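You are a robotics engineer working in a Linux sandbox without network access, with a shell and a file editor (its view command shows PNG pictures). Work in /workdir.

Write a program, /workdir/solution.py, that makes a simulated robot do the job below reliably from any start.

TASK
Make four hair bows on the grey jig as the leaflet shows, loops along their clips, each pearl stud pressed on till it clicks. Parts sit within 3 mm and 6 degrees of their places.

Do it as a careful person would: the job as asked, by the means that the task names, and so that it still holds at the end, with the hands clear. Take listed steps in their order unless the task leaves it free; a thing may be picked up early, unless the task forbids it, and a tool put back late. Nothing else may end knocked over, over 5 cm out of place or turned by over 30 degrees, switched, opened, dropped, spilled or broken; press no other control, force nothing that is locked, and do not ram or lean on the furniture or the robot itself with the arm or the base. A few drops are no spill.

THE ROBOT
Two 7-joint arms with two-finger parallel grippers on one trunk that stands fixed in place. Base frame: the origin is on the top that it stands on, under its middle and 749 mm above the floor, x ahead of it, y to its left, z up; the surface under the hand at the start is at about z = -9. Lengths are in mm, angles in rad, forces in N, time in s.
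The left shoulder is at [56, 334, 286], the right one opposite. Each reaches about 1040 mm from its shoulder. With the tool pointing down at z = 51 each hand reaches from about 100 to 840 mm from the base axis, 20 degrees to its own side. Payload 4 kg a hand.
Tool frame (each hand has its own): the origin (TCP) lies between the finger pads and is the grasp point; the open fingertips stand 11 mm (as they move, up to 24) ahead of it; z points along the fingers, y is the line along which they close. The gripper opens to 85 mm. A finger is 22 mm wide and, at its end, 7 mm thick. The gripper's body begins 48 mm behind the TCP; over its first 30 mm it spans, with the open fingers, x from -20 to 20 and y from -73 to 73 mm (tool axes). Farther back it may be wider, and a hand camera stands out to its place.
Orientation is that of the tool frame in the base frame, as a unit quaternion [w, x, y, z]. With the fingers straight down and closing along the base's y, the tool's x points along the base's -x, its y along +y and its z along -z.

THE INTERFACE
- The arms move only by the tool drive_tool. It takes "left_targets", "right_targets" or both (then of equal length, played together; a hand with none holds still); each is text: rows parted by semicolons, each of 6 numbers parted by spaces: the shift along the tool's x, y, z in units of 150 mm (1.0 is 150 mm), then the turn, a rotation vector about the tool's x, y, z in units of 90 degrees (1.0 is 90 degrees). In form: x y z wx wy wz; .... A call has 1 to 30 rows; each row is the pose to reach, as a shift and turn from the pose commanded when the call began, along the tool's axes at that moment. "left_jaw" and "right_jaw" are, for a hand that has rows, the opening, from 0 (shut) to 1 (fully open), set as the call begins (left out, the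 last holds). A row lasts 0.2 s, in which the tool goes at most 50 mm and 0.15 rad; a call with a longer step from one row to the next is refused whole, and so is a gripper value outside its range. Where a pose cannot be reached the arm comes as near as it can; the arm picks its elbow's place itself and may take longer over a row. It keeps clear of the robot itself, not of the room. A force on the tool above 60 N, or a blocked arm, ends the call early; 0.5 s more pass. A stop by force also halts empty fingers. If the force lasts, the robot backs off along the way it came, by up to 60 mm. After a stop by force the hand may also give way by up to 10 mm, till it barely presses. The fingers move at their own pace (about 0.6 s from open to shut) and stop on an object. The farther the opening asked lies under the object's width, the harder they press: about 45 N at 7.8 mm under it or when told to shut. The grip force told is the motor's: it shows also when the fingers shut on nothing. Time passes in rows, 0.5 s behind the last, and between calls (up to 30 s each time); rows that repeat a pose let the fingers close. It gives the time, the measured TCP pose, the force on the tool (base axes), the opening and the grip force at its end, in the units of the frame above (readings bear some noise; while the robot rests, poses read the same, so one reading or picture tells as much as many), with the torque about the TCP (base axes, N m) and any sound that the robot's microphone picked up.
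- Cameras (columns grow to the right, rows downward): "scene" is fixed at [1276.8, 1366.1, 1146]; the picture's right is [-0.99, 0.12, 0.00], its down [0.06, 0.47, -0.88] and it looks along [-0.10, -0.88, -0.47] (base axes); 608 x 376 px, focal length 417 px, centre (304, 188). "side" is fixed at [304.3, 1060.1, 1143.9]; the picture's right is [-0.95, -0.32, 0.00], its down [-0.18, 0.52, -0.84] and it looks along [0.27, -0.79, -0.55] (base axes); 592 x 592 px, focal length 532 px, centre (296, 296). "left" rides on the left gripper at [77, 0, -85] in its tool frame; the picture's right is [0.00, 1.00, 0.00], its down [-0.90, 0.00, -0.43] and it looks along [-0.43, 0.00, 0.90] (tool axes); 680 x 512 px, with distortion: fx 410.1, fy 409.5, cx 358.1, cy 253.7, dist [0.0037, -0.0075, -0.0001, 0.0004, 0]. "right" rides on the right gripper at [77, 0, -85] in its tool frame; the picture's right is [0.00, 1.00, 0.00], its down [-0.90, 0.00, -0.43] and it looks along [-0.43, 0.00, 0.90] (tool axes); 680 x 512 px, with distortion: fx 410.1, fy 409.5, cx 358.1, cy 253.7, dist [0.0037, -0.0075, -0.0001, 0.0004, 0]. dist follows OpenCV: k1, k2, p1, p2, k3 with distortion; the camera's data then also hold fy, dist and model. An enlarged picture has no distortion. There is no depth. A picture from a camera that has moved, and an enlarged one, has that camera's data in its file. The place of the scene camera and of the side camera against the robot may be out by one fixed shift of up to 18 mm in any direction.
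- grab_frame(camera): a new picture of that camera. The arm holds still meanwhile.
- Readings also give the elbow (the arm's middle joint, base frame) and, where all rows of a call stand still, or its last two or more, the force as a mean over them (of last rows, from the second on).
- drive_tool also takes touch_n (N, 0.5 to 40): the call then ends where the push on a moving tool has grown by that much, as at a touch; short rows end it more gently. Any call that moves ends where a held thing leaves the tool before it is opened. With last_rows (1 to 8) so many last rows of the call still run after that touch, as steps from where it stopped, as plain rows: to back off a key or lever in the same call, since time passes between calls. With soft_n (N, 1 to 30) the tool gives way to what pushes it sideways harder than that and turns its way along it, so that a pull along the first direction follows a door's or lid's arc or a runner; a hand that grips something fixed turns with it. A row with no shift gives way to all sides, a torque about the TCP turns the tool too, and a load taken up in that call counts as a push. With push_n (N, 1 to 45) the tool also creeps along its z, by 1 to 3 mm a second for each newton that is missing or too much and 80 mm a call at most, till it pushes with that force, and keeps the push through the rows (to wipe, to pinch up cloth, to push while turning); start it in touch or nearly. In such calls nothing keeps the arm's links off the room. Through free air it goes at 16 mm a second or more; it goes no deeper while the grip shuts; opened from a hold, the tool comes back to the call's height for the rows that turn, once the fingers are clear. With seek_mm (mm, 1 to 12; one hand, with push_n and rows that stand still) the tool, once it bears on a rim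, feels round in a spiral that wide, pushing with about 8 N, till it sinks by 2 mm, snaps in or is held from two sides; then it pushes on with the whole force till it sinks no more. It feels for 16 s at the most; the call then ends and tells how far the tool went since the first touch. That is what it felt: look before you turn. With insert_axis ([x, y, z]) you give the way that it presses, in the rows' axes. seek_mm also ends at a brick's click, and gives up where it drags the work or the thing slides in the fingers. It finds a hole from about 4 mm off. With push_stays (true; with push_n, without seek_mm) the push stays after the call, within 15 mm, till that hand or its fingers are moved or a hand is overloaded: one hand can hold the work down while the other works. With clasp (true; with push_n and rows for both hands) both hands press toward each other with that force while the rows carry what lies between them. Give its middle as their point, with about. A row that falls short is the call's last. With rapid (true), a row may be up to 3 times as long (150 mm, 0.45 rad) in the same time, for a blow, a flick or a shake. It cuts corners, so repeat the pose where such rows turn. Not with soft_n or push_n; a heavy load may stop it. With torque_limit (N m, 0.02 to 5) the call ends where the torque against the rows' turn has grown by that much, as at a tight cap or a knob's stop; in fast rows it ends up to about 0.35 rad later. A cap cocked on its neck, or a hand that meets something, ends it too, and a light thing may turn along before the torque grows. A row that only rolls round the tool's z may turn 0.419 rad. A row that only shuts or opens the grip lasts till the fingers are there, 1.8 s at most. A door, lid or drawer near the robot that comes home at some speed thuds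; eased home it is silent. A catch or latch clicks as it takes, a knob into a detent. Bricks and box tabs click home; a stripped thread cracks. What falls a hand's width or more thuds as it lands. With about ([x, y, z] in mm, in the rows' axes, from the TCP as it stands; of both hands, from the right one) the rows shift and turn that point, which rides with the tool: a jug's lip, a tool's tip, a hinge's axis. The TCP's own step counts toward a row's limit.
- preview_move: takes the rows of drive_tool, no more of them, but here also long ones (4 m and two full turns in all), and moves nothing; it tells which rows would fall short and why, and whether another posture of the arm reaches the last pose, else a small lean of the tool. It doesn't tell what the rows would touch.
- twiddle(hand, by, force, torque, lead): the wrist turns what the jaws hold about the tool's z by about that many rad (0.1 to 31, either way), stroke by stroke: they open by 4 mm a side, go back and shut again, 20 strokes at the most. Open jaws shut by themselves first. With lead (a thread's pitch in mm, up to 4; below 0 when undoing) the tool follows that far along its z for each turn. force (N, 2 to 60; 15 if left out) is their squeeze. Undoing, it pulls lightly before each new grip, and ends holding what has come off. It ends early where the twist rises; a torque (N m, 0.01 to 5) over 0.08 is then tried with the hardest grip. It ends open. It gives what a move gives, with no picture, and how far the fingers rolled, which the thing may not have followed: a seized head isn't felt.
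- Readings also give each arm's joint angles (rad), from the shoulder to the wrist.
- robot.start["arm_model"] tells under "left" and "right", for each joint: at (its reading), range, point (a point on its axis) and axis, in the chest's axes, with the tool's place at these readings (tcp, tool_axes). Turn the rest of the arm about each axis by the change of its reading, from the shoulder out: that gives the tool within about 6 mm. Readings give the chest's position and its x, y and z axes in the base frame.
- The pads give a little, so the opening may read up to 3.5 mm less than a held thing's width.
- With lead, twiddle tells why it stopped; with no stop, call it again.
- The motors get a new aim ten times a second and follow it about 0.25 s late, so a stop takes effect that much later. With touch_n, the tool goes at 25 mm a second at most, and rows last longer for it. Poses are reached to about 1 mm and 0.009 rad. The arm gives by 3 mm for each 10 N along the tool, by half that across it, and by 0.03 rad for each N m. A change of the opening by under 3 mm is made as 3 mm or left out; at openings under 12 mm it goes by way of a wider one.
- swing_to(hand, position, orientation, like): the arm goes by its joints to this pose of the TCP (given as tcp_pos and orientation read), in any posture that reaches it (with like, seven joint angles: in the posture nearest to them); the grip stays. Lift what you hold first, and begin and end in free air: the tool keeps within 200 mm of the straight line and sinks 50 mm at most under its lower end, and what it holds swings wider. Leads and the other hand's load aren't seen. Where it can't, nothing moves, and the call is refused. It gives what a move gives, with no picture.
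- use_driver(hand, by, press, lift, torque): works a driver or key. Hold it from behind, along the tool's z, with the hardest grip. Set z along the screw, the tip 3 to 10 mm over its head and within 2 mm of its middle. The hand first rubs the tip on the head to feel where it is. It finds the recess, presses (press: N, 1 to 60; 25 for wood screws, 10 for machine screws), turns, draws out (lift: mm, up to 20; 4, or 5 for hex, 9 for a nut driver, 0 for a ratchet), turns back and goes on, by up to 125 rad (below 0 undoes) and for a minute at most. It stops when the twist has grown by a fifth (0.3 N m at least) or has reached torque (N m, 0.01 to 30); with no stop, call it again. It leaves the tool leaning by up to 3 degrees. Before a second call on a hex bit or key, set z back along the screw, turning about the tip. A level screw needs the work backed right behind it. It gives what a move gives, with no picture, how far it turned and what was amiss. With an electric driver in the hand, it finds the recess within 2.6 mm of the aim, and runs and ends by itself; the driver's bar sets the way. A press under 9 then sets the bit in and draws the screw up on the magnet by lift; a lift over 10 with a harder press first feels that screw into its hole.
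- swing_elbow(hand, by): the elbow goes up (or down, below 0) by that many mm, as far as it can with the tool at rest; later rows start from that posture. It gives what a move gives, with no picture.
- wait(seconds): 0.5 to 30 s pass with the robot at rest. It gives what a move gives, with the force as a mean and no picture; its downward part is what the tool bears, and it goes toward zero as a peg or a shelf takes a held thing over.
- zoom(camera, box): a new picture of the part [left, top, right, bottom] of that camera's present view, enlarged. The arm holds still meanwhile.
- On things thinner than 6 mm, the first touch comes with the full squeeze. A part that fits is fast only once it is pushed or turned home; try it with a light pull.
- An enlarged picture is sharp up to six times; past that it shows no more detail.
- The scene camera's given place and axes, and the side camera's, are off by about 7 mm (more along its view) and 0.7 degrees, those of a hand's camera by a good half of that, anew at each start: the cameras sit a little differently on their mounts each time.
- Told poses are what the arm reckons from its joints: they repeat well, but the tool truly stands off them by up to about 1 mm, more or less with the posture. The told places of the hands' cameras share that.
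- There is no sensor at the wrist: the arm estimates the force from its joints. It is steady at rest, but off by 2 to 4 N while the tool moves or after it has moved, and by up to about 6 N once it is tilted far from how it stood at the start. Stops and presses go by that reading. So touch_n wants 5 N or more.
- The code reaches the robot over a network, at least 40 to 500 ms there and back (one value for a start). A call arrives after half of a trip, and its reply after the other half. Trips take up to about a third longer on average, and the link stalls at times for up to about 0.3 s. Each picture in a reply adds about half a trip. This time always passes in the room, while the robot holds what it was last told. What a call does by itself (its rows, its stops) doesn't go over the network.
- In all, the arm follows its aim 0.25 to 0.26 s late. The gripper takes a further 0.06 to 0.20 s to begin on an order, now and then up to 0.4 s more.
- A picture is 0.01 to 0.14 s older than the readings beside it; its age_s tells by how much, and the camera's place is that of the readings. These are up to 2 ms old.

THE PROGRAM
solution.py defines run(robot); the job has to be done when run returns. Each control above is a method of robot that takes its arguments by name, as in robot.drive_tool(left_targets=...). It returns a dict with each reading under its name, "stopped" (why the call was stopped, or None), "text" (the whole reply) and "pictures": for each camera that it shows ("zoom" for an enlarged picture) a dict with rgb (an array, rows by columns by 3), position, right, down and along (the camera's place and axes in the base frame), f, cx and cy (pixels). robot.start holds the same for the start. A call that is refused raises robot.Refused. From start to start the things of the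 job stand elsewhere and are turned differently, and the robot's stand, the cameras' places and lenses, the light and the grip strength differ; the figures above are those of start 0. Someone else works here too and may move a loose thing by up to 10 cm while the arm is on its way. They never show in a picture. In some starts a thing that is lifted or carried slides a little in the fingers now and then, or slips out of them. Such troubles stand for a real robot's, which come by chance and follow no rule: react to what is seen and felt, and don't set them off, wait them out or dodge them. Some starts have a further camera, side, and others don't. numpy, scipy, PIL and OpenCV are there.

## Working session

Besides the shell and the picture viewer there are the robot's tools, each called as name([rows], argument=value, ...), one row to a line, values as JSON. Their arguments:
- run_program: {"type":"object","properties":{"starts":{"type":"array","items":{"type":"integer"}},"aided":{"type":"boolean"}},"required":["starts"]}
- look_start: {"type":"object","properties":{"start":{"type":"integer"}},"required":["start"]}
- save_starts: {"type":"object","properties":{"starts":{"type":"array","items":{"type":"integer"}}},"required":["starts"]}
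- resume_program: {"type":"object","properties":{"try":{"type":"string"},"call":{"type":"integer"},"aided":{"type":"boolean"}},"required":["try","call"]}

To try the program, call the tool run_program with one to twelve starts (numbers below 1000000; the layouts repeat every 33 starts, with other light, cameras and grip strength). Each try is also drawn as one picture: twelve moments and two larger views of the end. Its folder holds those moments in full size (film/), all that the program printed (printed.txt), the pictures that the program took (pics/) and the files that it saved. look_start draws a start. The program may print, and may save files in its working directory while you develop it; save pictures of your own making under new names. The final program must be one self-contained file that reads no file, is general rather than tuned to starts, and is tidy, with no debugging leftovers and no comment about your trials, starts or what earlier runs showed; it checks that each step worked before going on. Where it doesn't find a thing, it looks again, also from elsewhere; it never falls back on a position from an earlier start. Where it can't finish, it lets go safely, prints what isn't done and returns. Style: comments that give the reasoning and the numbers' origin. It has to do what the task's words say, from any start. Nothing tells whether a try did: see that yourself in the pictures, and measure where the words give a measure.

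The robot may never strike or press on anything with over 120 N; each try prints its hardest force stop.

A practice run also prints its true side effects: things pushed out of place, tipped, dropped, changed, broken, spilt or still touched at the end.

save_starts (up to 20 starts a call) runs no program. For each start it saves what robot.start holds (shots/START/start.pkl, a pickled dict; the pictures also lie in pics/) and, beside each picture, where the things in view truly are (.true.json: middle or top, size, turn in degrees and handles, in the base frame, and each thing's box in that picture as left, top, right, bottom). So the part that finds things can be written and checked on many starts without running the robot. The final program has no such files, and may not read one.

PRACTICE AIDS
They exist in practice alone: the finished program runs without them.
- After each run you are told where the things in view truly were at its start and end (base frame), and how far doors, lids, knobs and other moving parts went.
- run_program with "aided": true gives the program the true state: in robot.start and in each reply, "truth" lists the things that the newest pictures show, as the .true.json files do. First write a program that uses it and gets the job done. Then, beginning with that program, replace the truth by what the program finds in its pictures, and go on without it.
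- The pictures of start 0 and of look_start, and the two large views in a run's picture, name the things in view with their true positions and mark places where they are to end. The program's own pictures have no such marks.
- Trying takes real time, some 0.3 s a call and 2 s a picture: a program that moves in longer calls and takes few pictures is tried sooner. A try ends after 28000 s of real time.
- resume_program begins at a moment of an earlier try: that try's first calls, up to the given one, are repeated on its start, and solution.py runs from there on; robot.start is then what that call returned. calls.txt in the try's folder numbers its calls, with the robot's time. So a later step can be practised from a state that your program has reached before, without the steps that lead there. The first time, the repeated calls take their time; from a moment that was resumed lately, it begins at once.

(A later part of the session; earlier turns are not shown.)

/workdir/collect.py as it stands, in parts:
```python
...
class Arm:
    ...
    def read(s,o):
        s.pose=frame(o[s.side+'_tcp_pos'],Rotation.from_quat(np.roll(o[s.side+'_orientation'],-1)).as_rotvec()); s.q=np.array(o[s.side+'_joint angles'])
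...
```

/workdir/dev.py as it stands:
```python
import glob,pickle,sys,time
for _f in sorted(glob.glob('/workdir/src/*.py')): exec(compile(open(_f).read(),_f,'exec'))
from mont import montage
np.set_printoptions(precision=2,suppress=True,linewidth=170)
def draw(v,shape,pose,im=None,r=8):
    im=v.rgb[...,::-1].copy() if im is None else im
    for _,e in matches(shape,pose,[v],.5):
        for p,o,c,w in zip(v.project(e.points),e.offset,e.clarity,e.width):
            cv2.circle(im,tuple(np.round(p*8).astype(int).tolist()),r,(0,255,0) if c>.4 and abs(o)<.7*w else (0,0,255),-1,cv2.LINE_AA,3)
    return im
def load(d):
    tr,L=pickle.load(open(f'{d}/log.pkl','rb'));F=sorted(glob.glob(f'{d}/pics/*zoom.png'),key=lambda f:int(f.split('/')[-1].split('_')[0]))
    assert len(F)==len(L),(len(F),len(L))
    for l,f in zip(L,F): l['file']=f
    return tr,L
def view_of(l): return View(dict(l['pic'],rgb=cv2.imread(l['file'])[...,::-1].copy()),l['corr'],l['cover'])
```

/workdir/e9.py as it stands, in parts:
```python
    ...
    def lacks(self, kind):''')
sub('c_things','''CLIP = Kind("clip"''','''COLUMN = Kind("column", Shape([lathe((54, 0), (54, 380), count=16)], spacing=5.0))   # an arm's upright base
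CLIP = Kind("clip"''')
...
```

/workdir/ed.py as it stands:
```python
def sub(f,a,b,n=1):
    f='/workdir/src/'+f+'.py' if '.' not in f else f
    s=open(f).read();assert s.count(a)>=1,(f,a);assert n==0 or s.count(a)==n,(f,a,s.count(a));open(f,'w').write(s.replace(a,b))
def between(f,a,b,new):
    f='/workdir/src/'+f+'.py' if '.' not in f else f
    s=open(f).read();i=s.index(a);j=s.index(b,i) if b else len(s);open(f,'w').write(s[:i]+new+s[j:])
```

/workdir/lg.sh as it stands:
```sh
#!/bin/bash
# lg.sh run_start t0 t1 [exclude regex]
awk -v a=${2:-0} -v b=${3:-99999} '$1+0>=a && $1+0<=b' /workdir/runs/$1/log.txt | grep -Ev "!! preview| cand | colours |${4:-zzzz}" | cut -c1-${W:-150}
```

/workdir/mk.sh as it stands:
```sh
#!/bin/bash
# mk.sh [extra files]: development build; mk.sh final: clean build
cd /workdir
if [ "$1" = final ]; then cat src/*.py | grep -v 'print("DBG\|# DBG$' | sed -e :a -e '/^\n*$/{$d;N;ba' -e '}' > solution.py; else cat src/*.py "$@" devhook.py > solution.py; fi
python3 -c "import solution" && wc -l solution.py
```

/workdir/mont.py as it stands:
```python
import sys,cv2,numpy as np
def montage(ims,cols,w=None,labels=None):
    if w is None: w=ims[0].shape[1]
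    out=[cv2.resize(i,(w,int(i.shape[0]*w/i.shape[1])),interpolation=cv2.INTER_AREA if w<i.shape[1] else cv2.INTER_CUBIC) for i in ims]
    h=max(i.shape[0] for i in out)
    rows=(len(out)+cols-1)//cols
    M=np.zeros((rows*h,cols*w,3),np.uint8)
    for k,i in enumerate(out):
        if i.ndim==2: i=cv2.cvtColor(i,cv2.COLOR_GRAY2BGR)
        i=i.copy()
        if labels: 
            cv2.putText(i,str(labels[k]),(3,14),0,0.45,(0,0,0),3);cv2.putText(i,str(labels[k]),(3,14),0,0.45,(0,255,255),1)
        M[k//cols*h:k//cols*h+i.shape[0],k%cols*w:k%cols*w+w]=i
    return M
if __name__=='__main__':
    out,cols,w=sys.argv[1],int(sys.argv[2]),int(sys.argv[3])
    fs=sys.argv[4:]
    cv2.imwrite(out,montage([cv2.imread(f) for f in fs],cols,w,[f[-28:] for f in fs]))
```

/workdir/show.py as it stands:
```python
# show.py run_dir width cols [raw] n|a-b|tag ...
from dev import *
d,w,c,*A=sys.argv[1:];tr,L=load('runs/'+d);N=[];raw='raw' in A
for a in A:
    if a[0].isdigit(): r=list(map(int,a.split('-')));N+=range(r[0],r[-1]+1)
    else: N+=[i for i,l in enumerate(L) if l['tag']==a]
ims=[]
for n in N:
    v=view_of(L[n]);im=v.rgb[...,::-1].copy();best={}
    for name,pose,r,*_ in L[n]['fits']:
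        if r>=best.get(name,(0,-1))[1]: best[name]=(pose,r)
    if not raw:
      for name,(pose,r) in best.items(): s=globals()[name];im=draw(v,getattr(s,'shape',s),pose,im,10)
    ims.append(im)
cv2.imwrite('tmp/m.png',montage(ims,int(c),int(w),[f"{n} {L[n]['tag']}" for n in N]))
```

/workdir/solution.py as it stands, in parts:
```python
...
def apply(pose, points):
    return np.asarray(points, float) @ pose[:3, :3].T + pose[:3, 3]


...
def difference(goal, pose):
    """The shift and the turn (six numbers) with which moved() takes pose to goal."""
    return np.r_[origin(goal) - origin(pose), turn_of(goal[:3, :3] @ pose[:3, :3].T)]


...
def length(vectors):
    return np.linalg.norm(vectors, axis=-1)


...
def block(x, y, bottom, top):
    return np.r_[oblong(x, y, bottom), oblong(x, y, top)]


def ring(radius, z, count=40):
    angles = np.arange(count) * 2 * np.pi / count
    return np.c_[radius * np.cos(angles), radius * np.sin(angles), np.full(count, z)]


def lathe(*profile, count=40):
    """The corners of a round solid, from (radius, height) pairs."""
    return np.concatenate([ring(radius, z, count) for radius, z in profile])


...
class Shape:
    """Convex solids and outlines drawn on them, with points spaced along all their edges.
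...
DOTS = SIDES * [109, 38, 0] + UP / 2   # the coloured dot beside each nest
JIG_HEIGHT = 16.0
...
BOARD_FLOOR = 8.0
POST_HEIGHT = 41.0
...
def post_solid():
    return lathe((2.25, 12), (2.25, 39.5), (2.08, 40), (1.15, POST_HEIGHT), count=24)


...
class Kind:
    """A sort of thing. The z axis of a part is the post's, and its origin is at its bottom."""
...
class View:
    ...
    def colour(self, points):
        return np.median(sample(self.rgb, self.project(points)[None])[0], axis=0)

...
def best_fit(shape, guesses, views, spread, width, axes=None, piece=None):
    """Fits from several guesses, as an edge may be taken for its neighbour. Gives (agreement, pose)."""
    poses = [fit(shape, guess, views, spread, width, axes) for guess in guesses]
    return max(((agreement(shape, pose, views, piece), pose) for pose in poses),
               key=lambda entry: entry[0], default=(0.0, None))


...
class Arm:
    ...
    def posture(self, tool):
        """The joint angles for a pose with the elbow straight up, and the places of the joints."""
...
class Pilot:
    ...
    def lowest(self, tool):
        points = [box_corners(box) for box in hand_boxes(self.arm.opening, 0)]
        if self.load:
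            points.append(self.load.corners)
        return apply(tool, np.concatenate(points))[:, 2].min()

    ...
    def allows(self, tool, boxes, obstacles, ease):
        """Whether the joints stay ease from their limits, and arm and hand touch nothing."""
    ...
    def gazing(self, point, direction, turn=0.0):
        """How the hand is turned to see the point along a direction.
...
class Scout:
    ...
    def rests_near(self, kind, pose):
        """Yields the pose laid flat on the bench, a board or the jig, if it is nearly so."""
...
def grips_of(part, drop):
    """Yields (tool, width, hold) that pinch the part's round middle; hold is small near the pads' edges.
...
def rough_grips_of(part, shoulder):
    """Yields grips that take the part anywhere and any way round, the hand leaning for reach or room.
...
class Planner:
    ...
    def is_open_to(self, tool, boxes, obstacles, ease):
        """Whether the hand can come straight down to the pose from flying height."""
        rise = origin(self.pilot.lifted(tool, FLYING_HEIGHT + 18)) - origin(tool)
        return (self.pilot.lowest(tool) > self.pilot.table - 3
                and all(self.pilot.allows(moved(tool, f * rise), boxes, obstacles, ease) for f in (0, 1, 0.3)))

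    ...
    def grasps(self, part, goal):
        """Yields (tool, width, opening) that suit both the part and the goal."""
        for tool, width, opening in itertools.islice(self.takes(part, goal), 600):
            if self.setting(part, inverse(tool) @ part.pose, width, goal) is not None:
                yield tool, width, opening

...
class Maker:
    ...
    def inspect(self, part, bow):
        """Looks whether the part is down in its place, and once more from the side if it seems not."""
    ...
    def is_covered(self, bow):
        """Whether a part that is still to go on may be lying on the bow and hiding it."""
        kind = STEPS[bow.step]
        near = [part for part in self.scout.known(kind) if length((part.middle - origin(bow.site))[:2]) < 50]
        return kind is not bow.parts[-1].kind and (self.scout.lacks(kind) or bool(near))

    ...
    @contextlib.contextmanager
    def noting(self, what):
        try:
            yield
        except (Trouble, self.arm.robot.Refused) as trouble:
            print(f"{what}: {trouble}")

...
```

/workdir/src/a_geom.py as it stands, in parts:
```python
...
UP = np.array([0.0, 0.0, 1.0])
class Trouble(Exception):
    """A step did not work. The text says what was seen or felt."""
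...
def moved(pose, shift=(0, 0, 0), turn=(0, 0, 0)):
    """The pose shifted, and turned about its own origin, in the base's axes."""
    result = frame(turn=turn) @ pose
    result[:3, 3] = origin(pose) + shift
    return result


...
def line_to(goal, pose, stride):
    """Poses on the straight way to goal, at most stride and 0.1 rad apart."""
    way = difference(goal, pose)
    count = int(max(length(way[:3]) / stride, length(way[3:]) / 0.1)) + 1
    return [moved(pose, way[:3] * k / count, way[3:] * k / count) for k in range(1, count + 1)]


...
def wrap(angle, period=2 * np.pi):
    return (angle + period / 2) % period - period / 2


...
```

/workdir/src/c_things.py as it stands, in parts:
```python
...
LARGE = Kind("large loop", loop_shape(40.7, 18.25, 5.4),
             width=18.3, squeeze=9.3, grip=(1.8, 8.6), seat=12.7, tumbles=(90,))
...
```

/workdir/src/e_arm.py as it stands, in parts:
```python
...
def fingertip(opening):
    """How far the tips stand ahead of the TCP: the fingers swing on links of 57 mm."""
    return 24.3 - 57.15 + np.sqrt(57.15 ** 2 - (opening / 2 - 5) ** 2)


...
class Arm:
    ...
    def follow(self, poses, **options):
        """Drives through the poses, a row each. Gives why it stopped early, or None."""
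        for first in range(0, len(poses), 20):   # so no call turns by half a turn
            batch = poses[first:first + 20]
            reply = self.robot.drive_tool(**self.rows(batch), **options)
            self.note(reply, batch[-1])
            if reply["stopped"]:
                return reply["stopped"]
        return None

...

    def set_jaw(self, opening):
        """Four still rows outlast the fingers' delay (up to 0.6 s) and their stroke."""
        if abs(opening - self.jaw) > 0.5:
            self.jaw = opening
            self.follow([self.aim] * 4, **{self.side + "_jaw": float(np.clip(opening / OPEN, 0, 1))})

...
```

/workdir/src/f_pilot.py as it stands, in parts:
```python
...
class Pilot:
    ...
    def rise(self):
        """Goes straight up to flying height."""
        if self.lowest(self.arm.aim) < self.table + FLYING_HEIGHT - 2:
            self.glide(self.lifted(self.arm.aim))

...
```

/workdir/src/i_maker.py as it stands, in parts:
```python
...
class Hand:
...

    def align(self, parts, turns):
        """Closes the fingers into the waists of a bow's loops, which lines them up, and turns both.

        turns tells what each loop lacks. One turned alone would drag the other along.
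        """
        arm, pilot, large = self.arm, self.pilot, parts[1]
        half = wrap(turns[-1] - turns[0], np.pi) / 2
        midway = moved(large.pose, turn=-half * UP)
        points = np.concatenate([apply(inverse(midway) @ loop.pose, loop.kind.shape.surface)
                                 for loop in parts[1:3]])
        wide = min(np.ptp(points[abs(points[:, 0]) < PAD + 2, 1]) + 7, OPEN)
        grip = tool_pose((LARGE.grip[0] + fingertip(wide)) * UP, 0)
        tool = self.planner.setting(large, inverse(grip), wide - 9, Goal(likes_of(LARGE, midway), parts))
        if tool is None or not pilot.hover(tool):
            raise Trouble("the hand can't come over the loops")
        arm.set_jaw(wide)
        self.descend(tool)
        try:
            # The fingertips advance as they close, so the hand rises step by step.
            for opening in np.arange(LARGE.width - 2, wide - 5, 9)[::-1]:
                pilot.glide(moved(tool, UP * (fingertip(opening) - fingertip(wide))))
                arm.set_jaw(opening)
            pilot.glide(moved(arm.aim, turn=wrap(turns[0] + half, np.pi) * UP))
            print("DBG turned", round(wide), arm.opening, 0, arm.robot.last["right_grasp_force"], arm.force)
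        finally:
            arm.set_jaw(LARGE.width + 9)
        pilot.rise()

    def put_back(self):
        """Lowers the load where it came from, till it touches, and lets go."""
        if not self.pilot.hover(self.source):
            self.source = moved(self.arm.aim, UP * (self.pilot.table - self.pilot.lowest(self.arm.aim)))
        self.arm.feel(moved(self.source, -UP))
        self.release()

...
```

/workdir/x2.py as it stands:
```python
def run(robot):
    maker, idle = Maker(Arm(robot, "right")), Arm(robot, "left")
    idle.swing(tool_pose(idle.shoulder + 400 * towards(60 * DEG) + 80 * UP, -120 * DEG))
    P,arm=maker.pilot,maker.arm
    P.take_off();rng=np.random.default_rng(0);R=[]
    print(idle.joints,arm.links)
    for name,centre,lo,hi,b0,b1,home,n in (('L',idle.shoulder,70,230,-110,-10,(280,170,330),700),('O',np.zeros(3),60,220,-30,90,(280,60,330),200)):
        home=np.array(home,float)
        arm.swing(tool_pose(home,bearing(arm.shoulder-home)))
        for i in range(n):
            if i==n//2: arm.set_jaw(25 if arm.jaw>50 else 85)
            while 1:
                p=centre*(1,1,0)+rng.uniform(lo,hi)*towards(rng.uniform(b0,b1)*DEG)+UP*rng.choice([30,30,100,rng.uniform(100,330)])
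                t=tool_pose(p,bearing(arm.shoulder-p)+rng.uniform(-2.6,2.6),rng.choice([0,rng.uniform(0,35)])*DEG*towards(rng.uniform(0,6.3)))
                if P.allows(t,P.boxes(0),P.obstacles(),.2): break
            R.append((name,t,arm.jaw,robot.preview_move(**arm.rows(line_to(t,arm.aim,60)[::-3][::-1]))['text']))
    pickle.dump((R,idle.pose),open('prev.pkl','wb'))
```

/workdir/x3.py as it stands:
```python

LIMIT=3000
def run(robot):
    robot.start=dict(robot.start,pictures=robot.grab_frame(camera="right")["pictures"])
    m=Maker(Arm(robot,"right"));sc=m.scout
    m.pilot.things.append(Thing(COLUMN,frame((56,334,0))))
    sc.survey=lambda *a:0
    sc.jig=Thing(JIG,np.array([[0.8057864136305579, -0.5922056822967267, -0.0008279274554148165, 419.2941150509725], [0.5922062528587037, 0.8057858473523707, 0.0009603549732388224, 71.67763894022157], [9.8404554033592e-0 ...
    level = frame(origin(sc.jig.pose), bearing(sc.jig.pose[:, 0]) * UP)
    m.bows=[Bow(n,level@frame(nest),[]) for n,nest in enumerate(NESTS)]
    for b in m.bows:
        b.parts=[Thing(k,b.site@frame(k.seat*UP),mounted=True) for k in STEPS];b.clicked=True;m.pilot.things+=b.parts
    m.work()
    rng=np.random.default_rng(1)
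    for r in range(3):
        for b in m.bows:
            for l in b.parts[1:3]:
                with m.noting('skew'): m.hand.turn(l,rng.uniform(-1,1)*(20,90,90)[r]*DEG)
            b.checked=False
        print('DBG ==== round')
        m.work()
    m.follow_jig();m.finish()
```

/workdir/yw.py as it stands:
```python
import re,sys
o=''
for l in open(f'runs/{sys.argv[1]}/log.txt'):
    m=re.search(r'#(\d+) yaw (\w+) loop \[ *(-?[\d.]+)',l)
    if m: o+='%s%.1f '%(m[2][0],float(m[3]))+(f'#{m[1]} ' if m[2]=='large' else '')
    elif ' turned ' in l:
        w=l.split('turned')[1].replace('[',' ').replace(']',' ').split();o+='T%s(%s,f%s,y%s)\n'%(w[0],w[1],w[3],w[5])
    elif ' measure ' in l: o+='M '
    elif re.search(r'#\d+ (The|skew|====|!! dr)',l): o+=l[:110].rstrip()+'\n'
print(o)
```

```bash
cd /workdir && W=170 ./lg.sh 026_start85 975 1040 "misfit|measure" | head -12; echo ...; W=170 ./lg.sh 026_start85 1330 1640 "spot|conf|swing|jig \[" | head -50; awk '$2>1505 && $2<1560' runs/026_start85/calls.txt | tr '\n' ';' | sed 's/drive_tool/d/g; s/preview_move/p/g'; python3 show.py 026_start85 400 4 55 57 73 74 75 76 94 95
```

```text
 981.0 #2 yaw small loop [0.56 0.97] T[-0.1 -0.2 -0. ] yaw -0.2 tilt 0
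 981.0 #2 yaw large loop [-0.04  0.92] T[ 0.4 -0.6  0.5] yaw 0.4 tilt 0
 990.1 #5 yaw small loop [0.84 0.98] T[ 0.6 -0.2 -0. ] yaw -0.5 tilt 0
 990.1 #5 yaw large loop [38.34  0.94] T[ 0.1 -0.3  0.5] yaw -0.0 tilt 0
1010.5 #5 turned 42 17.2 0 10.1 [-0.1  1.4 -0.6]
1014.9 #6 yaw small loop [0.35 0.97] T[ 0.1 -0.5 -0. ] yaw -0.0 tilt 0
1014.9 #6 yaw large loop [2.08 0.86] T[-0.1 -0.7  0.5] yaw 0.2 tilt 0
1024.0 #9 yaw small loop [0.53 0.97] T[-0.  -0.4 -0. ] yaw -0.2 tilt 0
1024.0 #9 yaw large loop [-0.05  0.92] T[ 0.4 -0.8  0.5] yaw 0.4 tilt 0
1033.4 #12 yaw small loop [0.31 0.95] T[ 0.6 -0.  -0. ] yaw 0.0 tilt 0
1033.4 #12 yaw large loop [-2.19  0.9 ] T[ 0.3 -0.5  0.5] yaw -0.5 tilt 0
...
1330.0 #55 yaw small loop [1.08 0.94] T[ 0.8  0.2 -0. ] yaw 0.2 tilt 0
1330.0 #55 yaw large loop [-0.18  0.91] T[ 0.1 -0.   0.5] yaw -0.5 tilt 0
1345.1 #55 skewed 8.9 36.4 36.499883541372554 0.1 [-0.16 -0.16 -0.58]
1363.6 #55 skewed -85.0 25.6 25.1998635004766 0.0 [ 0.02  0.11 -0.03]
1380.7 #55 skewed 45.6 36.4 36.499883541372554 0.2 [ 0.87  0.98 -1.48]
1393.2 #55 skewed 6.9 26.0 25.1998635004766 1.9 [ 0.98 -2.38 -0.63]
1408.1 #55 skewed -30.6 36.8 36.499883541372554 0.1 [-0.03  0.43  0.62]
1423.6 #55 skewed 51.9 24.8 25.1998635004766 1.0 [ 2.75  1.02 -2.43]
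1440.1 #55 skewed -35.4 36.8 36.499883541372554 0.4 [ 0.3  -1.3  -0.88]
1452.2 #55 skewed -8.4 25.6 25.1998635004766 0.2 [ 0.02  0.2  -0.33]
1454.9 #55 ==== round
1458.3 #57 measure stud 2 [441.63 133.5   44.11] [50.42  0.05  0.96] T?
1458.3 #57 misfit [ 1.9   3.15 -0.92 -0.02  0.05  0.41]
1467.5 #59 measure stud 2 [441.57 133.94  43.59] [49.91  0.17  0.95] T?
1467.5 #59 misfit [ 1.96  2.7  -0.41  0.16  0.03  0.4 ]
1467.5 #59 The last check for bow 1: the stud has clicked, but the bow doesn't sit right
1484.4 #64 measure stud 2 [441.41 133.82  43.16] [49.48  0.38  0.94] T?
1484.4 #64 misfit [ 2.11  2.83  0.02  0.22 -0.31  0.37]
1490.5 #66 measure stud 2 [441.37 133.96  44.33] [50.65  0.13  0.96] T?
1490.5 #66 misfit [ 2.16  2.68 -1.15  0.13 -0.01  0.32]
1490.5 #66 The last check for bow 1: the stud has clicked, but the bow doesn't sit right
1510.4 #72 measure stud 2 [441.62 133.73  43.15] [49.47  0.14  0.96] T?
1510.4 #72 misfit [ 0.   -1.2  -0.02  0.12  0.06  0.34]
1512.3 #73 yaw small loop [-76.11   0.97] T[ 0.3  0.2 -0.1] yaw 0.2 tilt 0
1512.3 #73 yaw large loop [63.96  0.94] T[-0.  -0.1  0.4] yaw 0.1 tilt 0
1532.3 #73 !! drive_tool stopped in row 1 (right hand): the force on the tool passed its limit at 60 N (the readings are from after the stop); the commanded pose is now t
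1536.1 #73 turned 43 18.3 0 14.9 [ 1.3 -0.7  6.2]
1546.5 #74 yaw small loop [3.62 0.57] T[ 1.7 -0.5 -5.1] yaw -0.5 tilt 0
1546.5 #74 yaw large loop [2.68 0.62] T[ 1.8 -0.2 -4.6] yaw -0.6 tilt 0
1556.5 #74 The last check for bow 1: the hand touched something on its way down
1577.3 #82 measure stud 2 [438.01 133.58  48.67] [54.99  0.15  0.96] T?
1577.3 #82 misfit [ 1.6   0.5  -5.55  0.12  0.07  0.48]
1583.4 #84 measure stud 2 [437.95 133.76  48.33] [54.65  0.07  0.96] T?
1583.4 #84 misfit [ 1.66  0.32 -5.22  0.01  0.07  0.51]
1583.4 #84 The last check for bow 1: the stud has clicked, but the bow doesn't sit right
1615.0 #93 measure stud 4 [502.05  49.71  45.4 ] [ 51.72 120.85   0.54] T[-2.6  4.7 -3.8] yaw 0.0 tilt 44
1615.0 #93 misfit [-16.11  24.13  -2.28  99.7   68.37   3.63]
1639.1 #97 measure stud 4 [502.18  49.79  44.9 ] [ 51.22 121.98   0.53] T[-2.4  4.7 -4.4] yaw 0.0 tilt 44
1639.1 #97 misfit [-16.23  24.05  -1.78 100.51  69.16   3.37]
1639.1 #97 The last check for bow 2: the stud has clicked, but the bow doesn't sit right
1291 1507.3 s p;1292 1509.0 s d;1293 1509.1 s zoom;1294 1509.2 s p;1295 1510.4 s d;1296 1510.4 s zoom;1297 1511.2 s p;1298 1512.3 s d;1299 1512.4 s zoom;1300 1516.6 s p;1301 1520.2 s d;1302 1522.0 s d;1303 1525.1 s d;1304 1526.1 s d;1305 1527.6 s d;1306 1528.6 s d;1307 1530.2 s d;1308 1531.1 s d;1309 1532.3 s d;1310 1536.1 s d;1311 1538.1 s d;1312 1539.2 s d;1313 1539.4 s p;1314 1544.0 s d;1315 1544.8 s d;1316 1546.5 s d;1317 1546.6 s zoom;1318 1550.8 s p;1319 1552.7 s d;1320 1556.5 s d;1321 1556.6 s zoom;1322 1557.8 s d;1323 1559.7 s d;1324 1559.8 s p;Traceback (most recent call last):
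  File "/workdir/show.py", line 3, in <module>
    d,w,c,*A=sys.argv[1:];tr,L=load('runs/'+d);N=[];raw='raw' in A
                               ~~~~^^^^^^^^^^^
  File "/workdir/dev.py", line 13, in load
    assert len(F)==len(L),(len(F),len(L))
           ^^^^^^^^^^^^^^
AssertionError: (432, 431)
```

View /workdir/tmp/m.png

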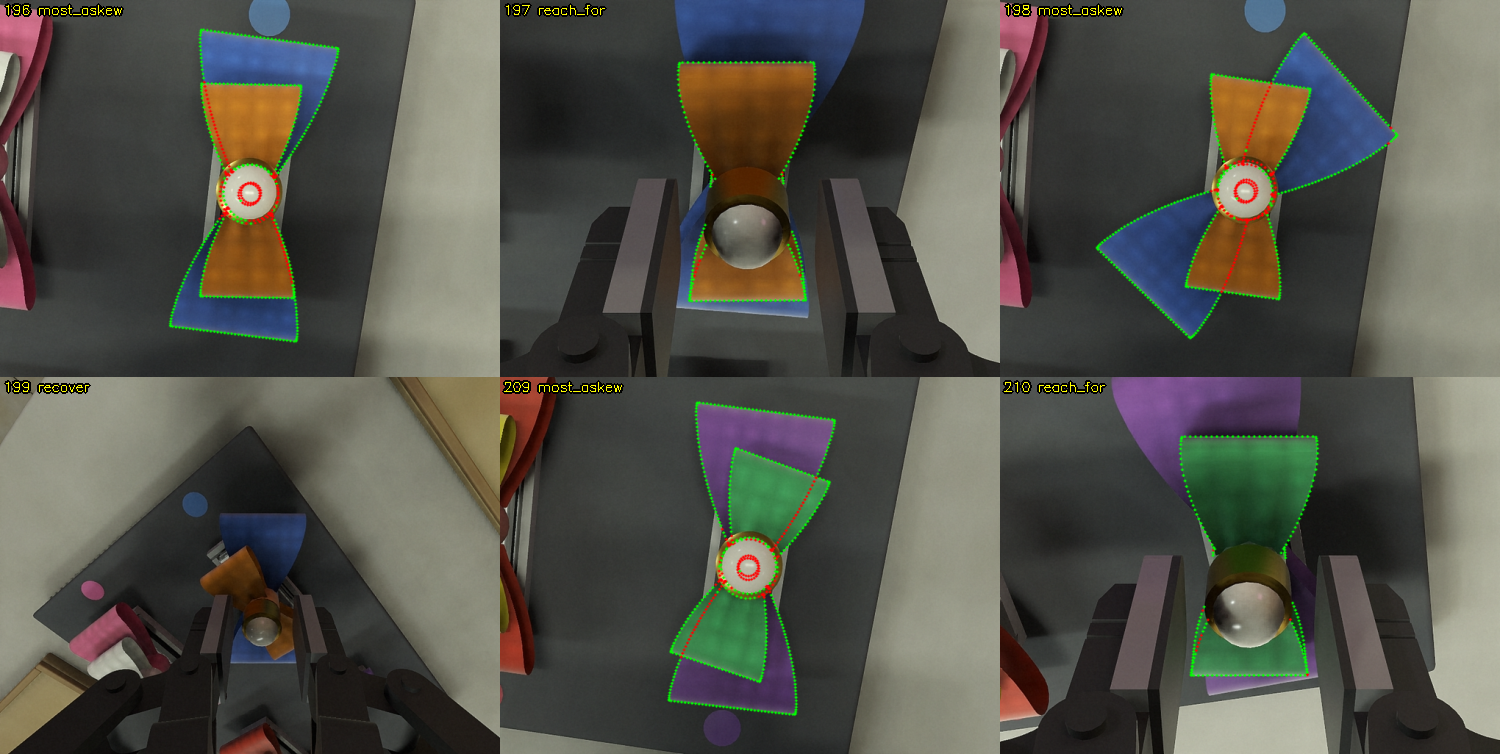

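```bash
cd /workdir && sed -i 's/^    assert len(F)==len(L).*/    F=F[len(F)-len(L):]/' dev.py && rm tmp/m.png && python3 show.py 026_start85 400 4 raw 60 61 73 74 75 76 85 94; ls runs/026_start85 | head -20
```

```text
calls.txt
film
film.png
log.pkl
log.txt
pics
printed.txt
solution.py
```

View /workdir/tmp/m.png

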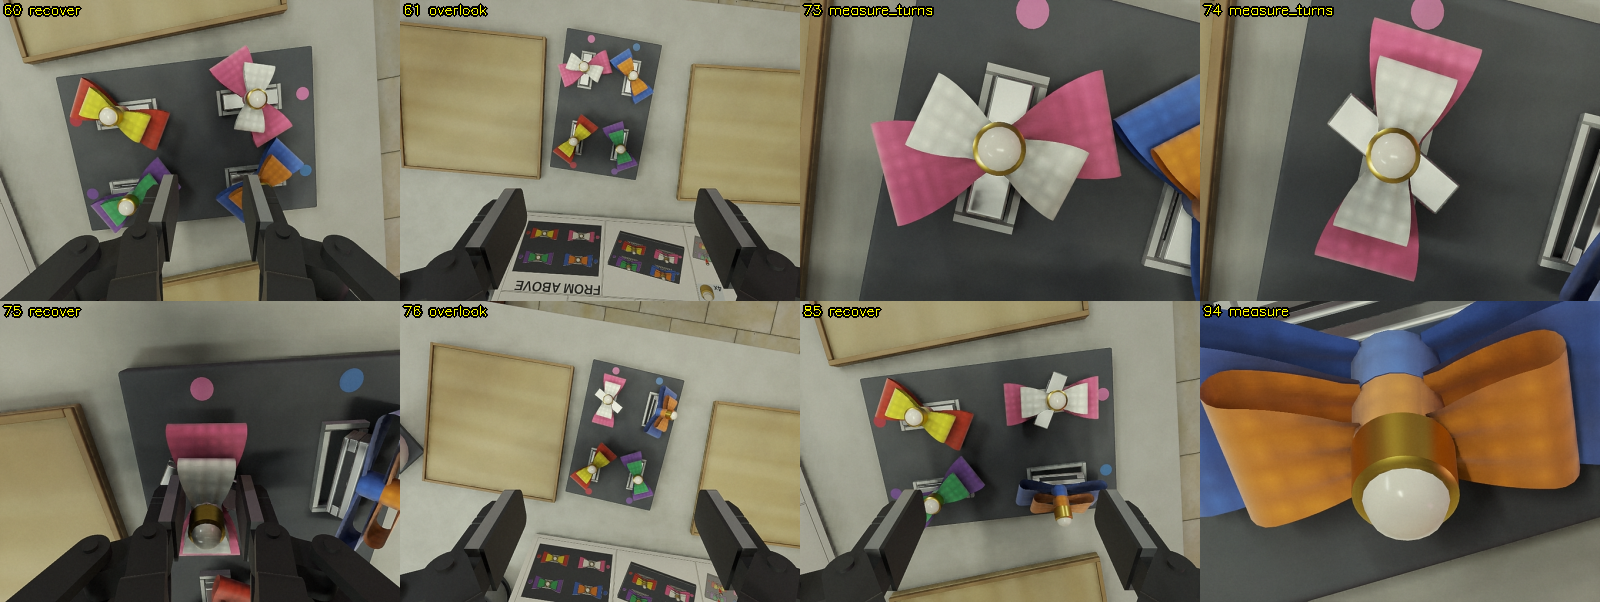

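```bash
cd /workdir && cat > e12.py <<'E'
from ed import *
between('i_maker','    def align(self, parts, turns):','        arm, pilot, large =','''    def align(self, parts, turns):
        """Turns a bow's loops, by the turns that they lack, with the fingers in both their waists.

        One turned alone would drag the other along. The hand only moves with its fingers
        loose, so that it can't wrench the clip out of the nest.
        """
''')
between('i_maker','''        try:
            # The fingertips advance''','    def put_back(','''        loose = np.arange(LARGE.width + 6, wide - 3, 8)[::-1]
        straight = moved(tool, turn=wrap(turns[0] + half, np.pi) * UP)
        try:
            for pose, opening in [(tool, opening) for opening in loose] + [(straight, LARGE.width - 2)]:
                # The fingertips advance as they close, so the hand rises by as much.
                pose = moved(pose, UP * (fingertip(opening) - fingertip(wide)))
                arm.nudge(line_to(pose, arm.aim, 3))
                arm.set_jaw(opening)
            print("DBG turned", round(wide), arm.opening, 0, arm.robot.last["right_grasp_force"], arm.force)
        finally:
            arm.set_jaw(max(arm.opening, LARGE.width) + 9)
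        pilot.rise()

''')
sub('e_arm','''    def set_jaw(self, opening):''','''    def nudge(self, poses, **options):
        """A small move in which things may touch the fingers and leave them again."""
        stopped = self.follow(poses, **options)
        if stopped and "left the tool" not in stopped:
            raise Trouble(stopped)

    def set_jaw(self, opening):''')
sub('e_arm','''            self.follow([self.aim] * 4, **''','''            self.nudge([self.aim] * 4, **''')
E
python3 e12.py && grep -h "!! drive_tool stopped" runs/0{13,14,15,16,17,18,20,22}*/log.txt | sed -E 's/.*hand\): //; s/;.*//; s/[0-9.]+/N/g' | sort | uniq -c; sed -i 's/(20,90,90)\[r\]/(15,30,40,40)[r]/; s/for r in range(3)/for r in range(4)/; s/LIMIT=3000/LIMIT=3200/' x3.py && ./mk.sh skew.py x3.py
```

```text
      2 the arm was blocked (upper arm on something outside)
     43 the held thing left the tool
2046 solution.py
```

resume_program(try="022_start85", call=894, aided=true)

```text
start 85: the program ran to its end; ended at 2054 s after 819 calls; force stops 0; side effects: none; picture: runs/027_start85/film.png
truly, at the start (base frame, mm): bow jig middle [419.0, 72.0, 4.0], turned -144.0 degrees; bow clip middle [466.0, -294.0, 1.0], turned -66.0 degrees; large ribbon loop middle [567.0, -106.0, 7.0], turned 130.0 degrees; small ribbon loop middle [261.0, 178.0, 7.0], turned 136.0 degrees; bow clip middle [606.0, -231.0, 22.0], turned 134.0 degrees; large ribbon loop middle [609.0, -66.0, 7.0], turned 132.0 degrees; small ribbon loop middle [217.0, 140.0, 7.0], turned 133.0 degrees; bow clip middle [661.0, -198.0, 22.0], turned 48.0 degrees; large ribbon loop middle [483.0, -186.0, 7.0], turned 134.0 degrees; small ribbon loop middle [362.0, 242.0, 7.0], turned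 -45.0 degrees; bow clip middle [690.0, -151.0, 22.0], turned 130.0 degrees; large ribbon loop middle [525.0, -146.0, 7.0], turned 136.0 degrees; small ribbon loop middle [305.0, 216.0, 7.0], turned 127.0 degrees; pearl stud middle [146.0, 191.0, 9.0], turned 23.0 degrees; pearl stud middle [138.0, 235.0, 9.0], turned -151.0 degrees; pearl stud middle [243.0, 267.0, 9.0], turned -103.0 degrees
truly, at the end (base frame, mm): bow jig middle [419.0, 72.0, 4.0], turned -144.0 degrees; bow clip middle [350.0, 67.0, 30.0], turned 36.0 degrees; large ribbon loop middle [443.0, 136.0, 27.0], turned -144.0 degrees; small ribbon loop middle [442.0, 136.0, 38.0], turned 37.0 degrees; bow clip middle [395.0, 7.0, 30.0], turned -144.0 degrees; large ribbon loop middle [350.0, 67.0, 27.0], turned -143.0 degrees; small ribbon loop middle [350.0, 67.0, 38.0], turned 37.0 degrees; bow clip middle [489.0, 75.0, 30.0], turned 36.0 degrees; large ribbon loop middle [489.0, 75.0, 27.0], turned -143.0 degrees; small ribbon loop middle [489.0, 75.0, 38.0], turned -142.0 degrees; bow clip middle [443.0, 137.0, 30.0], turned -144.0 degrees; large ribbon loop middle [395.0, 6.0, 27.0], turned -144.0 degrees; small ribbon loop middle [395.0, 6.0, 38.0], turned 37.0 degrees; pearl stud middle [395.0, 7.0, 51.0], turned 27.0 degrees; pearl stud middle [350.0, 67.0, 51.0], turned -56.0 degrees; pearl stud middle [489.0, 75.0, 51.0], turned -126.0 degrees
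All four bows are made.
```

```bash
cd /workdir && sed -i 's/(The|skew|/(The|skew:|/' yw.py && python3 yw.py 027_start85 | sed -E 's/#[0-9]+ //g; s/ M .* M / .. /' | cut -c1-110
```

```text
M s0.6 l-0.0 M s0.9 l38.3 1008.1 !! drive_tool stopped in row 4 (right hand): the held thing left the tool; th
T42(17.6,f6.9,y0.5)
s-0.4 l-0.1 .. s-2.3 l-0.4 1139.5 ==== round
M s-9.8 l-7.3 T28(17.2,f3.3,y0.2)
s0.4 l-0.1 M s-10.3 l0.1 1188.5 !! drive_tool stopped in row 4 (right hand): the held thing left the tool; the
T31(17.2,f4.4,y-0.4)
s-0.1 l-0.1 .. s4.2 l11.0 T30(17.2,f5.3,y-0.2)
s-0.1 l-0.3 .. s1.6 l-1.7 1360.8 ==== round
M s27.4 l16.2 T31(16.8,f4.8,y0.3)
s-0.5 l0.1 M s-5.1 l-7.8 1410.8 !! drive_tool stopped in row 4 (right hand): the held thing left the tool; the
T28(17.6,f8.2,y-0.3)
s-0.1 l0.1 .. s-14.1 l-6.2 T30(17.2,f4.5,y-0.1)
s-0.8 l0.1 .. s5.5 l6.7 1493.4 !! drive_tool stopped in row 4 (right hand): the held thing left the tool; the 
T28(18.1,f6.9,y-0.9)
s-0.2 l0.3 .. s-0.8 l0.1 1634.0 ==== round
M s39.4 l35.9 T28(17.2,f3.8,y-1.5)
s0.1 l0.2 M s31.0 l43.2 T31(16.8,f4.3,y-1.2)
s-0.2 l0.1 .. s-36.8 l-19.4 T33(17.2,f2.1,y-1.1)
s1.2 l0.4 .. s0.1 l1.2 1875.4 ==== round
M s-53.8 l-53.3 1897.4 !! drive_tool stopped in row 4 (right hand): the held thing left the tool; the commande
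T27(17.6,f6.3,y0.3)
s-0.2 l-0.1 M s17.0 l11.7 T29(17.2,f6.0,y0.)
s-1.3 l-0.4 .. s-13.9 l-10.4 T28(16.8,f4.1,y-0.2)
s-0.3 l0.1 .. s32.0 l18.3 2010.4 !! drive_tool stopped in row 4 (right hand): the held thing left the tool; th
T31(17.2,f7.2,y0.5)
s-0.7 l-0.8 .. s-0.2 l0.1 
```

```bash
cd /workdir && cat > ev.py <<'E'
import pickle,glob,sys,numpy as np
for d in sorted(sum([glob.glob(f'runs/{r}_start*') for r in sys.argv[1:]],[])):
    tr,L=pickle.load(open(d+'/log.pkl','rb'));J=[t for l in L for t in l['truth'] if 'jig' in t['name']][-1];a=np.radians(J['yaw']);R=np.array([[np.cos(a),np.sin(a)],[-np.sin(a),np.cos(a)]])
    S={}
    for l in L[-16:]:
        for t in l['truth']:
            k=t['name'].split()[0] if 'clip' not in t['name'] else 'clip'
            if k=='bow': continue
            p=R@(np.array(t['centre'][:2])-J['centre'][:2]);S[k,tuple(np.sign(p))]=(np.hypot(*(abs(p)-(58,38))),abs(t['centre'][2]-J['centre'][2]-dict(clip=26,large=23,small=33.3,pearl=46.5)[k]),0 if k=='pearl' else abs((t['yaw']-J['yaw']+90)%180-90),t.get('tilt',0))
    print(d[5:],len(S),np.max(list(S.values()),axis=0).round(1))
E
python3 ev.py 016 020 022 027; ./mk.sh final; awk 'length>105{print FILENAME":"FNR": "length}' solution.py | wc -l; for f in src/*.py; do grep -v 'print("DBG' $f | awk -v f=$f 'length>106{print substr(f,5,1)": "$0}'; done; python3 -m pyflakes solution.py 2>&1 | head
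```

```text
016_start1 15 [1.8 0.5 1.  0. ]
016_start16 15 [1.4 0.7 3.  0. ]
016_start18 15 [2.2 0.5 1.  0. ]
016_start3 16 [334.9  49.5   2.    0. ]
1904 solution.py
49
b:         return Shape(*([piece * (1, share, 1) for piece in pieces] for pieces in (solids, outlines)), *rest)
c:     rims = [apply(frame(turn=k * 90 * DEG * UP), block(125, 2.5, 0, 12) + (0, 122.5, 0)) for k in range(4)]
c:     return Shape([post_solid(), block(24.6, 6.7, 1, 12.5)], [slot, slot * [-1, -1, 1]], vague=(0, 0.9, 0.9, 0.9))
c: COLUMN = Kind("column", Shape([lathe((54, 0), (54, 380), count=16)], spacing=5.0))   # an arm's upright base
d:         return np.sqrt(self.clarity * self.span) / self.width / (1 + (self.offset / (0.6 * self.width)) ** 2)
d:             maps.append(cv2.dilate(np.tanh(sharp / 4) * unexplained, np.ones((int(cell * scale) | 1,) * 2)))
d:                 score += cv2.warpPerspective(maps[ways[k]], warp, score.shape, flags=cv2.WARP_INVERSE_MAP) / 64
d:     """(agreement, pose) of a part that lies about as thought, on another face, or tipped by up to 50 degrees."""
d:         others = [moved(other, (part.middle - apply(other, shape.middle)) * (1, 1, 0)) for other in others]
d:     spread = np.r_[9, 9, 9, 0.002, 0.002, 0.1, 4, 4, 4, [0.01] * 4, ([0.4] * 3 + [0.0008] * 3) * len(views)]
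e:                                       orientation=quaternion.tolist(), like=self.posture(tool)[0].tolist()))
f:         """The arm picks its own posture. If a joint strays from the planned one by the limit, it is set back."""
f:         self.glide(self.lifted(tool, FLYING_HEIGHT + min(25 * stray ** 2, 50)))   # a swing sags by up to 50 mm
f:         """Goes higher than the leaflet stands, and there stands the hand upright with its joints mid range."""
f:         changes = itertools.product((0, 25, -25, 50, -50, 90, -90, 180), (0, 7, 14, 21, 28, 36, -7, -14, -21))
g:             views.append(self.pilot.look(middle, tool @ frame(turn=(0, slant * DEG, 0)), distance, 125, aside))
g:         leaflet.pose = (self.spot_large(PRINT, first_view, point, 40, 0.5, height_spread=3) or leaflet).pose
g:                            if seen.shows(apply(self.jig.pose, ring(6, 0, 8) + dot)).all()], axis=0) for dot in DOTS]
g:         finds = [find for kind in (LARGE, SMALL, STUD, CLIP) for find in self.spot_parts(kind, view, spot)]
g:             tipped = [moved(pose, (rise + 5) * UP, tip) for pose in usual for rise in rises for tip in tips]
g:                 part.colour = first.colour(apply(part.pose, np.concatenate([places + p for p in ring(2, 0, 8)])))
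g:             slack = (1, 1, 1, 0.002, 0.002, 0.002)   # from so far, the two views may differ by a millimetre
g:             rated.append((min(best_fit(shape, [part.pose], [view], slack, 1.5, piece=0)[0] for view in views), part))
g:         highest = JIG_HEIGHT + POST_HEIGHT if length(part.middle - self.jig.middle) < 170 else BOARD_FLOOR + 12
g:         flat = best_fit(shape, self.rests_near(part.kind, pose), views, (2, 2, 0.01, 1e-4, 1e-4, 0.05), 1, piece=0)
h:     for along, heading, lean in itertools.product((0, 0.7, -0.7, 0.95, -0.95), range(0, 360, 30), range(-18, 28, 3)):
h:                 and all(self.pilot.allows(moved(tool, f * rise), boxes, obstacles, ease) for f in (0, 1, 0.3)))
h:         """Yields the grips for which there is room where the part lies; roomy, upright, firm ones first."""
h:         for tool, width, hold in rough_grips_of(part, self.arm.shoulder) if goal.rough else grips_of(part, goal.drop):
h:                 failures = sum(wide == opening and length(difference(tool, other) * (1, 1, 1, 30, 30, 30)) < 12
h:         spots = [spot for spot in self.free_spots(part) if any(self.grasps(Thing(kind, frame(spot)), goal))]
h:         # A loop on edge or a stud on its pearl is let go aslant, a finger's thickness high, to topple back.
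i:         tool, _, opening = next(self.planner.grasps(part, goal), (self.pilot.gazing(part.middle, -UP), 0, 25))
i:             score, loop.pose = best_fit(loop.kind.shape, guesses, [view], (1, 1, 0.01, 1e-4, 1e-4, 0.1), 2)
i:         """Presses on the pearl with the shut fingertips, a little harder each time, till the click is heard."""
i:             if bow.parts and not bow.clicked and not self.is_covered(bow) and not self.inspect(bow.parts[-1], bow):
i:         near = [part for part in self.scout.known(kind) if length((part.middle - origin(bow.site))[:2]) < 50]
python3.13: No module named pyflakesTraceback (most recent call last):
  File "/workdir/ev.py", line 9, in <module>
    p=R@(np.array(t['centre'][:2])-J['centre'][:2]);S[k,tuple(np.sign(p))]=(np.hypot(*(abs(p)-(58,38))),abs(t['centre'][2]-J['centre'][2]-dict(clip=26,large=23,small=33.3,pearl=46.5)[k]),0 if k=='pearl' else abs((t['yaw']-J['yaw']+90)%180-90),t.get('tilt',0))
                                                                                                                                          ~~~~~~~~~~~~~~~~~~~~~~~~~~~~~~~~~~~~~~~~~~~~^^^
KeyError: 'stud'
```

```bash
cd /workdir && sed -i "s/if k=='bow': continue/if k=='bow' or 'board' in t['name']: continue/" ev.py && python3 ev.py 016 020 022 027; cat > e13.py <<'E'
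from ed import *
sub('c_things','''    return Shape([post_solid(), block(24.6, 6.7, 1, 12.5)], [slot, slot * [-1, -1, 1]], vague=(0, 0.9, 0.9, 0.9))''','''    return Shape([post_solid(), block(24.6, 6.7, 1, 12.5)], [slot, slot * [-1, -1, 1]],
                 vague=(0, 0.9, 0.9, 0.9))''')
sub('c_things','''COLUMN = Kind("column", Shape([lathe((54, 0), (54, 380), count=16)], spacing=5.0))   # an arm's upright base''','''# An arm's upright base, 46 mm in radius, with the clearance that the robot keeps from it.
COLUMN = Kind("column", Shape([lathe((54, 0), (54, 380), count=16)], spacing=5.0))''')
sub('d_view','''"""(agreement, pose) of a part that lies about as thought, on another face, or tipped by up to 50 degrees."""''','''"""(agreement, pose) of a part that lies about as thought, on another face, or aslant."""''')
sub('f_pilot','''"""The arm picks its own posture. If a joint strays from the planned one by the limit, it is set back."""''','''"""The arm picks its own posture. It is set back if a joint strays from the plan by the limit."""''')
sub('f_pilot','''   # a swing sags by up to 50 mm''','''   # a swing may sag 50 mm''')
sub('f_pilot','''"""Goes higher than the leaflet stands, and there stands the hand upright with its joints mid range."""''','''"""Goes higher than the leaflet, and there sets the hand upright with the joints mid range."""''')
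sub('f_pilot','''        changes = itertools.product((0, 25, -25, 50, -50, 90, -90, 180), (0, 7, 14, 21, 28, 36, -7, -14, -21))''','''        changes = itertools.product((0, 25, -25, 50, -50, 90, -90, 180),
                                    (0, 7, 14, 21, 28, 36, -7, -14, -21))''')
sub('g_scout','''.all()], axis=0) for dot in DOTS]''','''.all()], axis=0)
                for dot in DOTS]''')
sub('g_scout','''                part.colour = first.colour(apply(part.pose, np.concatenate([places + p for p in ring(2, 0, 8)])))''','''                patches = np.concatenate([places + shift for shift in ring(2, 0, 8)])
                part.colour = first.colour(apply(part.pose, patches))''')
sub('g_scout','''            rated.append((min(best_fit(shape, [part.pose], [view], slack, 1.5, piece=0)[0] for view in views), part))''','''            scores = [best_fit(shape, [part.pose], [view], slack, 1.5, piece=0)[0] for view in views]
            rated.append((min(scores), part))''')
sub('g_scout','''        highest = JIG_HEIGHT + POST_HEIGHT if length(part.middle - self.jig.middle) < 170 else BOARD_FLOOR + 12''','''        on_jig = length(part.middle - self.jig.middle) < 170
        highest = JIG_HEIGHT + POST_HEIGHT if on_jig else BOARD_FLOOR + 12''')
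sub('g_scout','''        flat = best_fit(shape, self.rests_near(part.kind, pose), views, (2, 2, 0.01, 1e-4, 1e-4, 0.05), 1, piece=0)''','''        level = (2, 2, 0.01, 1e-4, 1e-4, 0.05)
        flat = best_fit(shape, self.rests_near(part.kind, pose), views, level, 1, piece=0)''')
sub('h_plan','''    for along, heading, lean in itertools.product((0, 0.7, -0.7, 0.95, -0.95), range(0, 360, 30), range(-18, 28, 3)):''','''    places = (0, 0.7, -0.7, 0.95, -0.95)   # along the part, as shares of its radius
    for along, heading, lean in itertools.product(places, range(0, 360, 30), range(-18, 28, 3)):''')
sub('h_plan','''        return (self.pilot.lowest(tool) > self.pilot.table - 3
                and all(self.pilot.allows(moved(tool, f * rise), boxes, obstacles, ease) for f in (0, 1, 0.3)))''','''        way = (moved(tool, share * rise) for share in (0, 1, 0.3))
        return (self.pilot.lowest(tool) > self.pilot.table - 3
                and all(self.pilot.allows(pose, boxes, obstacles, ease) for pose in way))''')
sub('h_plan','''        for tool, width, hold in rough_grips_of(part, self.arm.shoulder) if goal.rough else grips_of(part, goal.drop):''','''        grips = rough_grips_of(part, self.arm.shoulder) if goal.rough else grips_of(part, goal.drop)
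        for tool, width, hold in grips:''')
sub('h_plan','''                failures = sum(wide == opening and length(difference(tool, other) * (1, 1, 1, 30, 30, 30)) < 12
                               for other, wide in self.used)''','''                failures = sum(length(difference(tool, other) * (1, 1, 1, 30, 30, 30)) < 12
                               for other, wide in self.used if wide == opening)''')
sub('i_maker','''        tool, _, opening = next(self.planner.grasps(part, goal), (self.pilot.gazing(part.middle, -UP), 0, 25))''','''        # It is measured with the hand turned as for the grip, so that the arm's errors cancel.
        from_above = self.pilot.gazing(part.middle, -UP), 0, 25
        tool, _, opening = next(self.planner.grasps(part, goal), from_above)''')
sub('i_maker','''"""Presses on the pearl with the shut fingertips, a little harder each time, till the click is heard."""''','''"""Presses on the pearl with the shut fingertips, ever harder, till the click is heard."""''')
sub('i_maker','''            if bow.parts and not bow.clicked and not self.is_covered(bow) and not self.inspect(bow.parts[-1], bow):
                bow.parts.pop().mounted = False''','''            if bow.parts and not bow.clicked and not self.is_covered(bow):
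                if not self.inspect(bow.parts[-1], bow):
                    bow.parts.pop().mounted = False''')
sub('i_maker','''    def noting(self, what):
        try:
            yield
        except (Trouble, self.arm.robot.Refused) as trouble:''','''    def noting(self, what):
        """Tells of a step that fails, and goes on. A fit that is left without data fails its step too."""
        try:
            yield
        except (Trouble, self.arm.robot.Refused, ValueError, IndexError) as trouble:''')
E
python3 e13.py; ./mk.sh final; awk 'length>110' solution.py; python3 - <<'E'
import ast,re,collections
s=open('/workdir/solution.py').read();t=ast.parse(s)
W=collections.Counter(re.findall(r'\w+',re.sub(r'#.*|""".*?"""','',s)))
for n in ast.walk(t):
    if isinstance(n,(ast.FunctionDef,ast.ClassDef)) and W[n.name]<2: print('unused def',n.name)
    if isinstance(n,ast.FunctionDef):
        st={x.id for x in ast.walk(n) if isinstance(x,ast.Name) and isinstance(x.ctx,ast.Store)}|{a.arg for a in n.args.args}
        ld={x.id for x in ast.walk(n) if isinstance(x,ast.Name) and isinstance(x.ctx,ast.Load)}
        if st-ld-{'_','self'}: print(n.name,st-ld-{'_','self'})
for n in t.body:
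    if isinstance(n,ast.Assign) and W[n.targets[0].id]<2: print('unused',n.targets[0].id)
E
grep -n -i "DBG\|truth\|trial\|start [0-9]" solution.py
```

```text
016_start1 15 [1.8 0.5 1.  0. ]
016_start16 15 [1.4 0.7 3.  0. ]
016_start18 15 [2.2 0.5 1.  0. ]
016_start3 16 [334.9  49.5   2.    0. ]
016_start5 16 [1.2 0.7 3.  0. ]
016_start9 15 [1.4 0.5 1.  0. ]
020_start0 16 [293.1  41.5   3.    0. ]
020_start15 16 [1.5 0.5 1.  0. ]
020_start17 15 [1.2 0.5 1.  0. ]
020_start19 15 [1.8 0.7 2.  0. ]
020_start40 14 [215.5  39.3   3.    0. ]
020_start47 15 [1.6 0.7 1.  0. ]
022_start17 15 [1.2 0.5 1.  0. ]
022_start40 16 [310.3  49.5   2.    0. ]
022_start72 15 [1.2 0.5 2.  0. ]
022_start73 16 [310.3  49.5   1.    0. ]
022_start78 15 [1.5 0.7 1.  0. ]
022_start79 16 [217.9  41.5   1.    0. ]
022_start80 15 [2.  0.7 2.  0. ]
022_start85 15 [ 1.6  0.7 38.   0. ]
027_start85 15 [1.8 0.7 2.  0. ]
1919 solution.py
                score += cv2.warpPerspective(maps[ways[k]], warp, score.shape, flags=cv2.WARP_INVERSE_MAP) / 64
            views.append(self.pilot.look(middle, tool @ frame(turn=(0, slant * DEG, 0)), distance, 125, aside))
unused def run
unused def at_height
```

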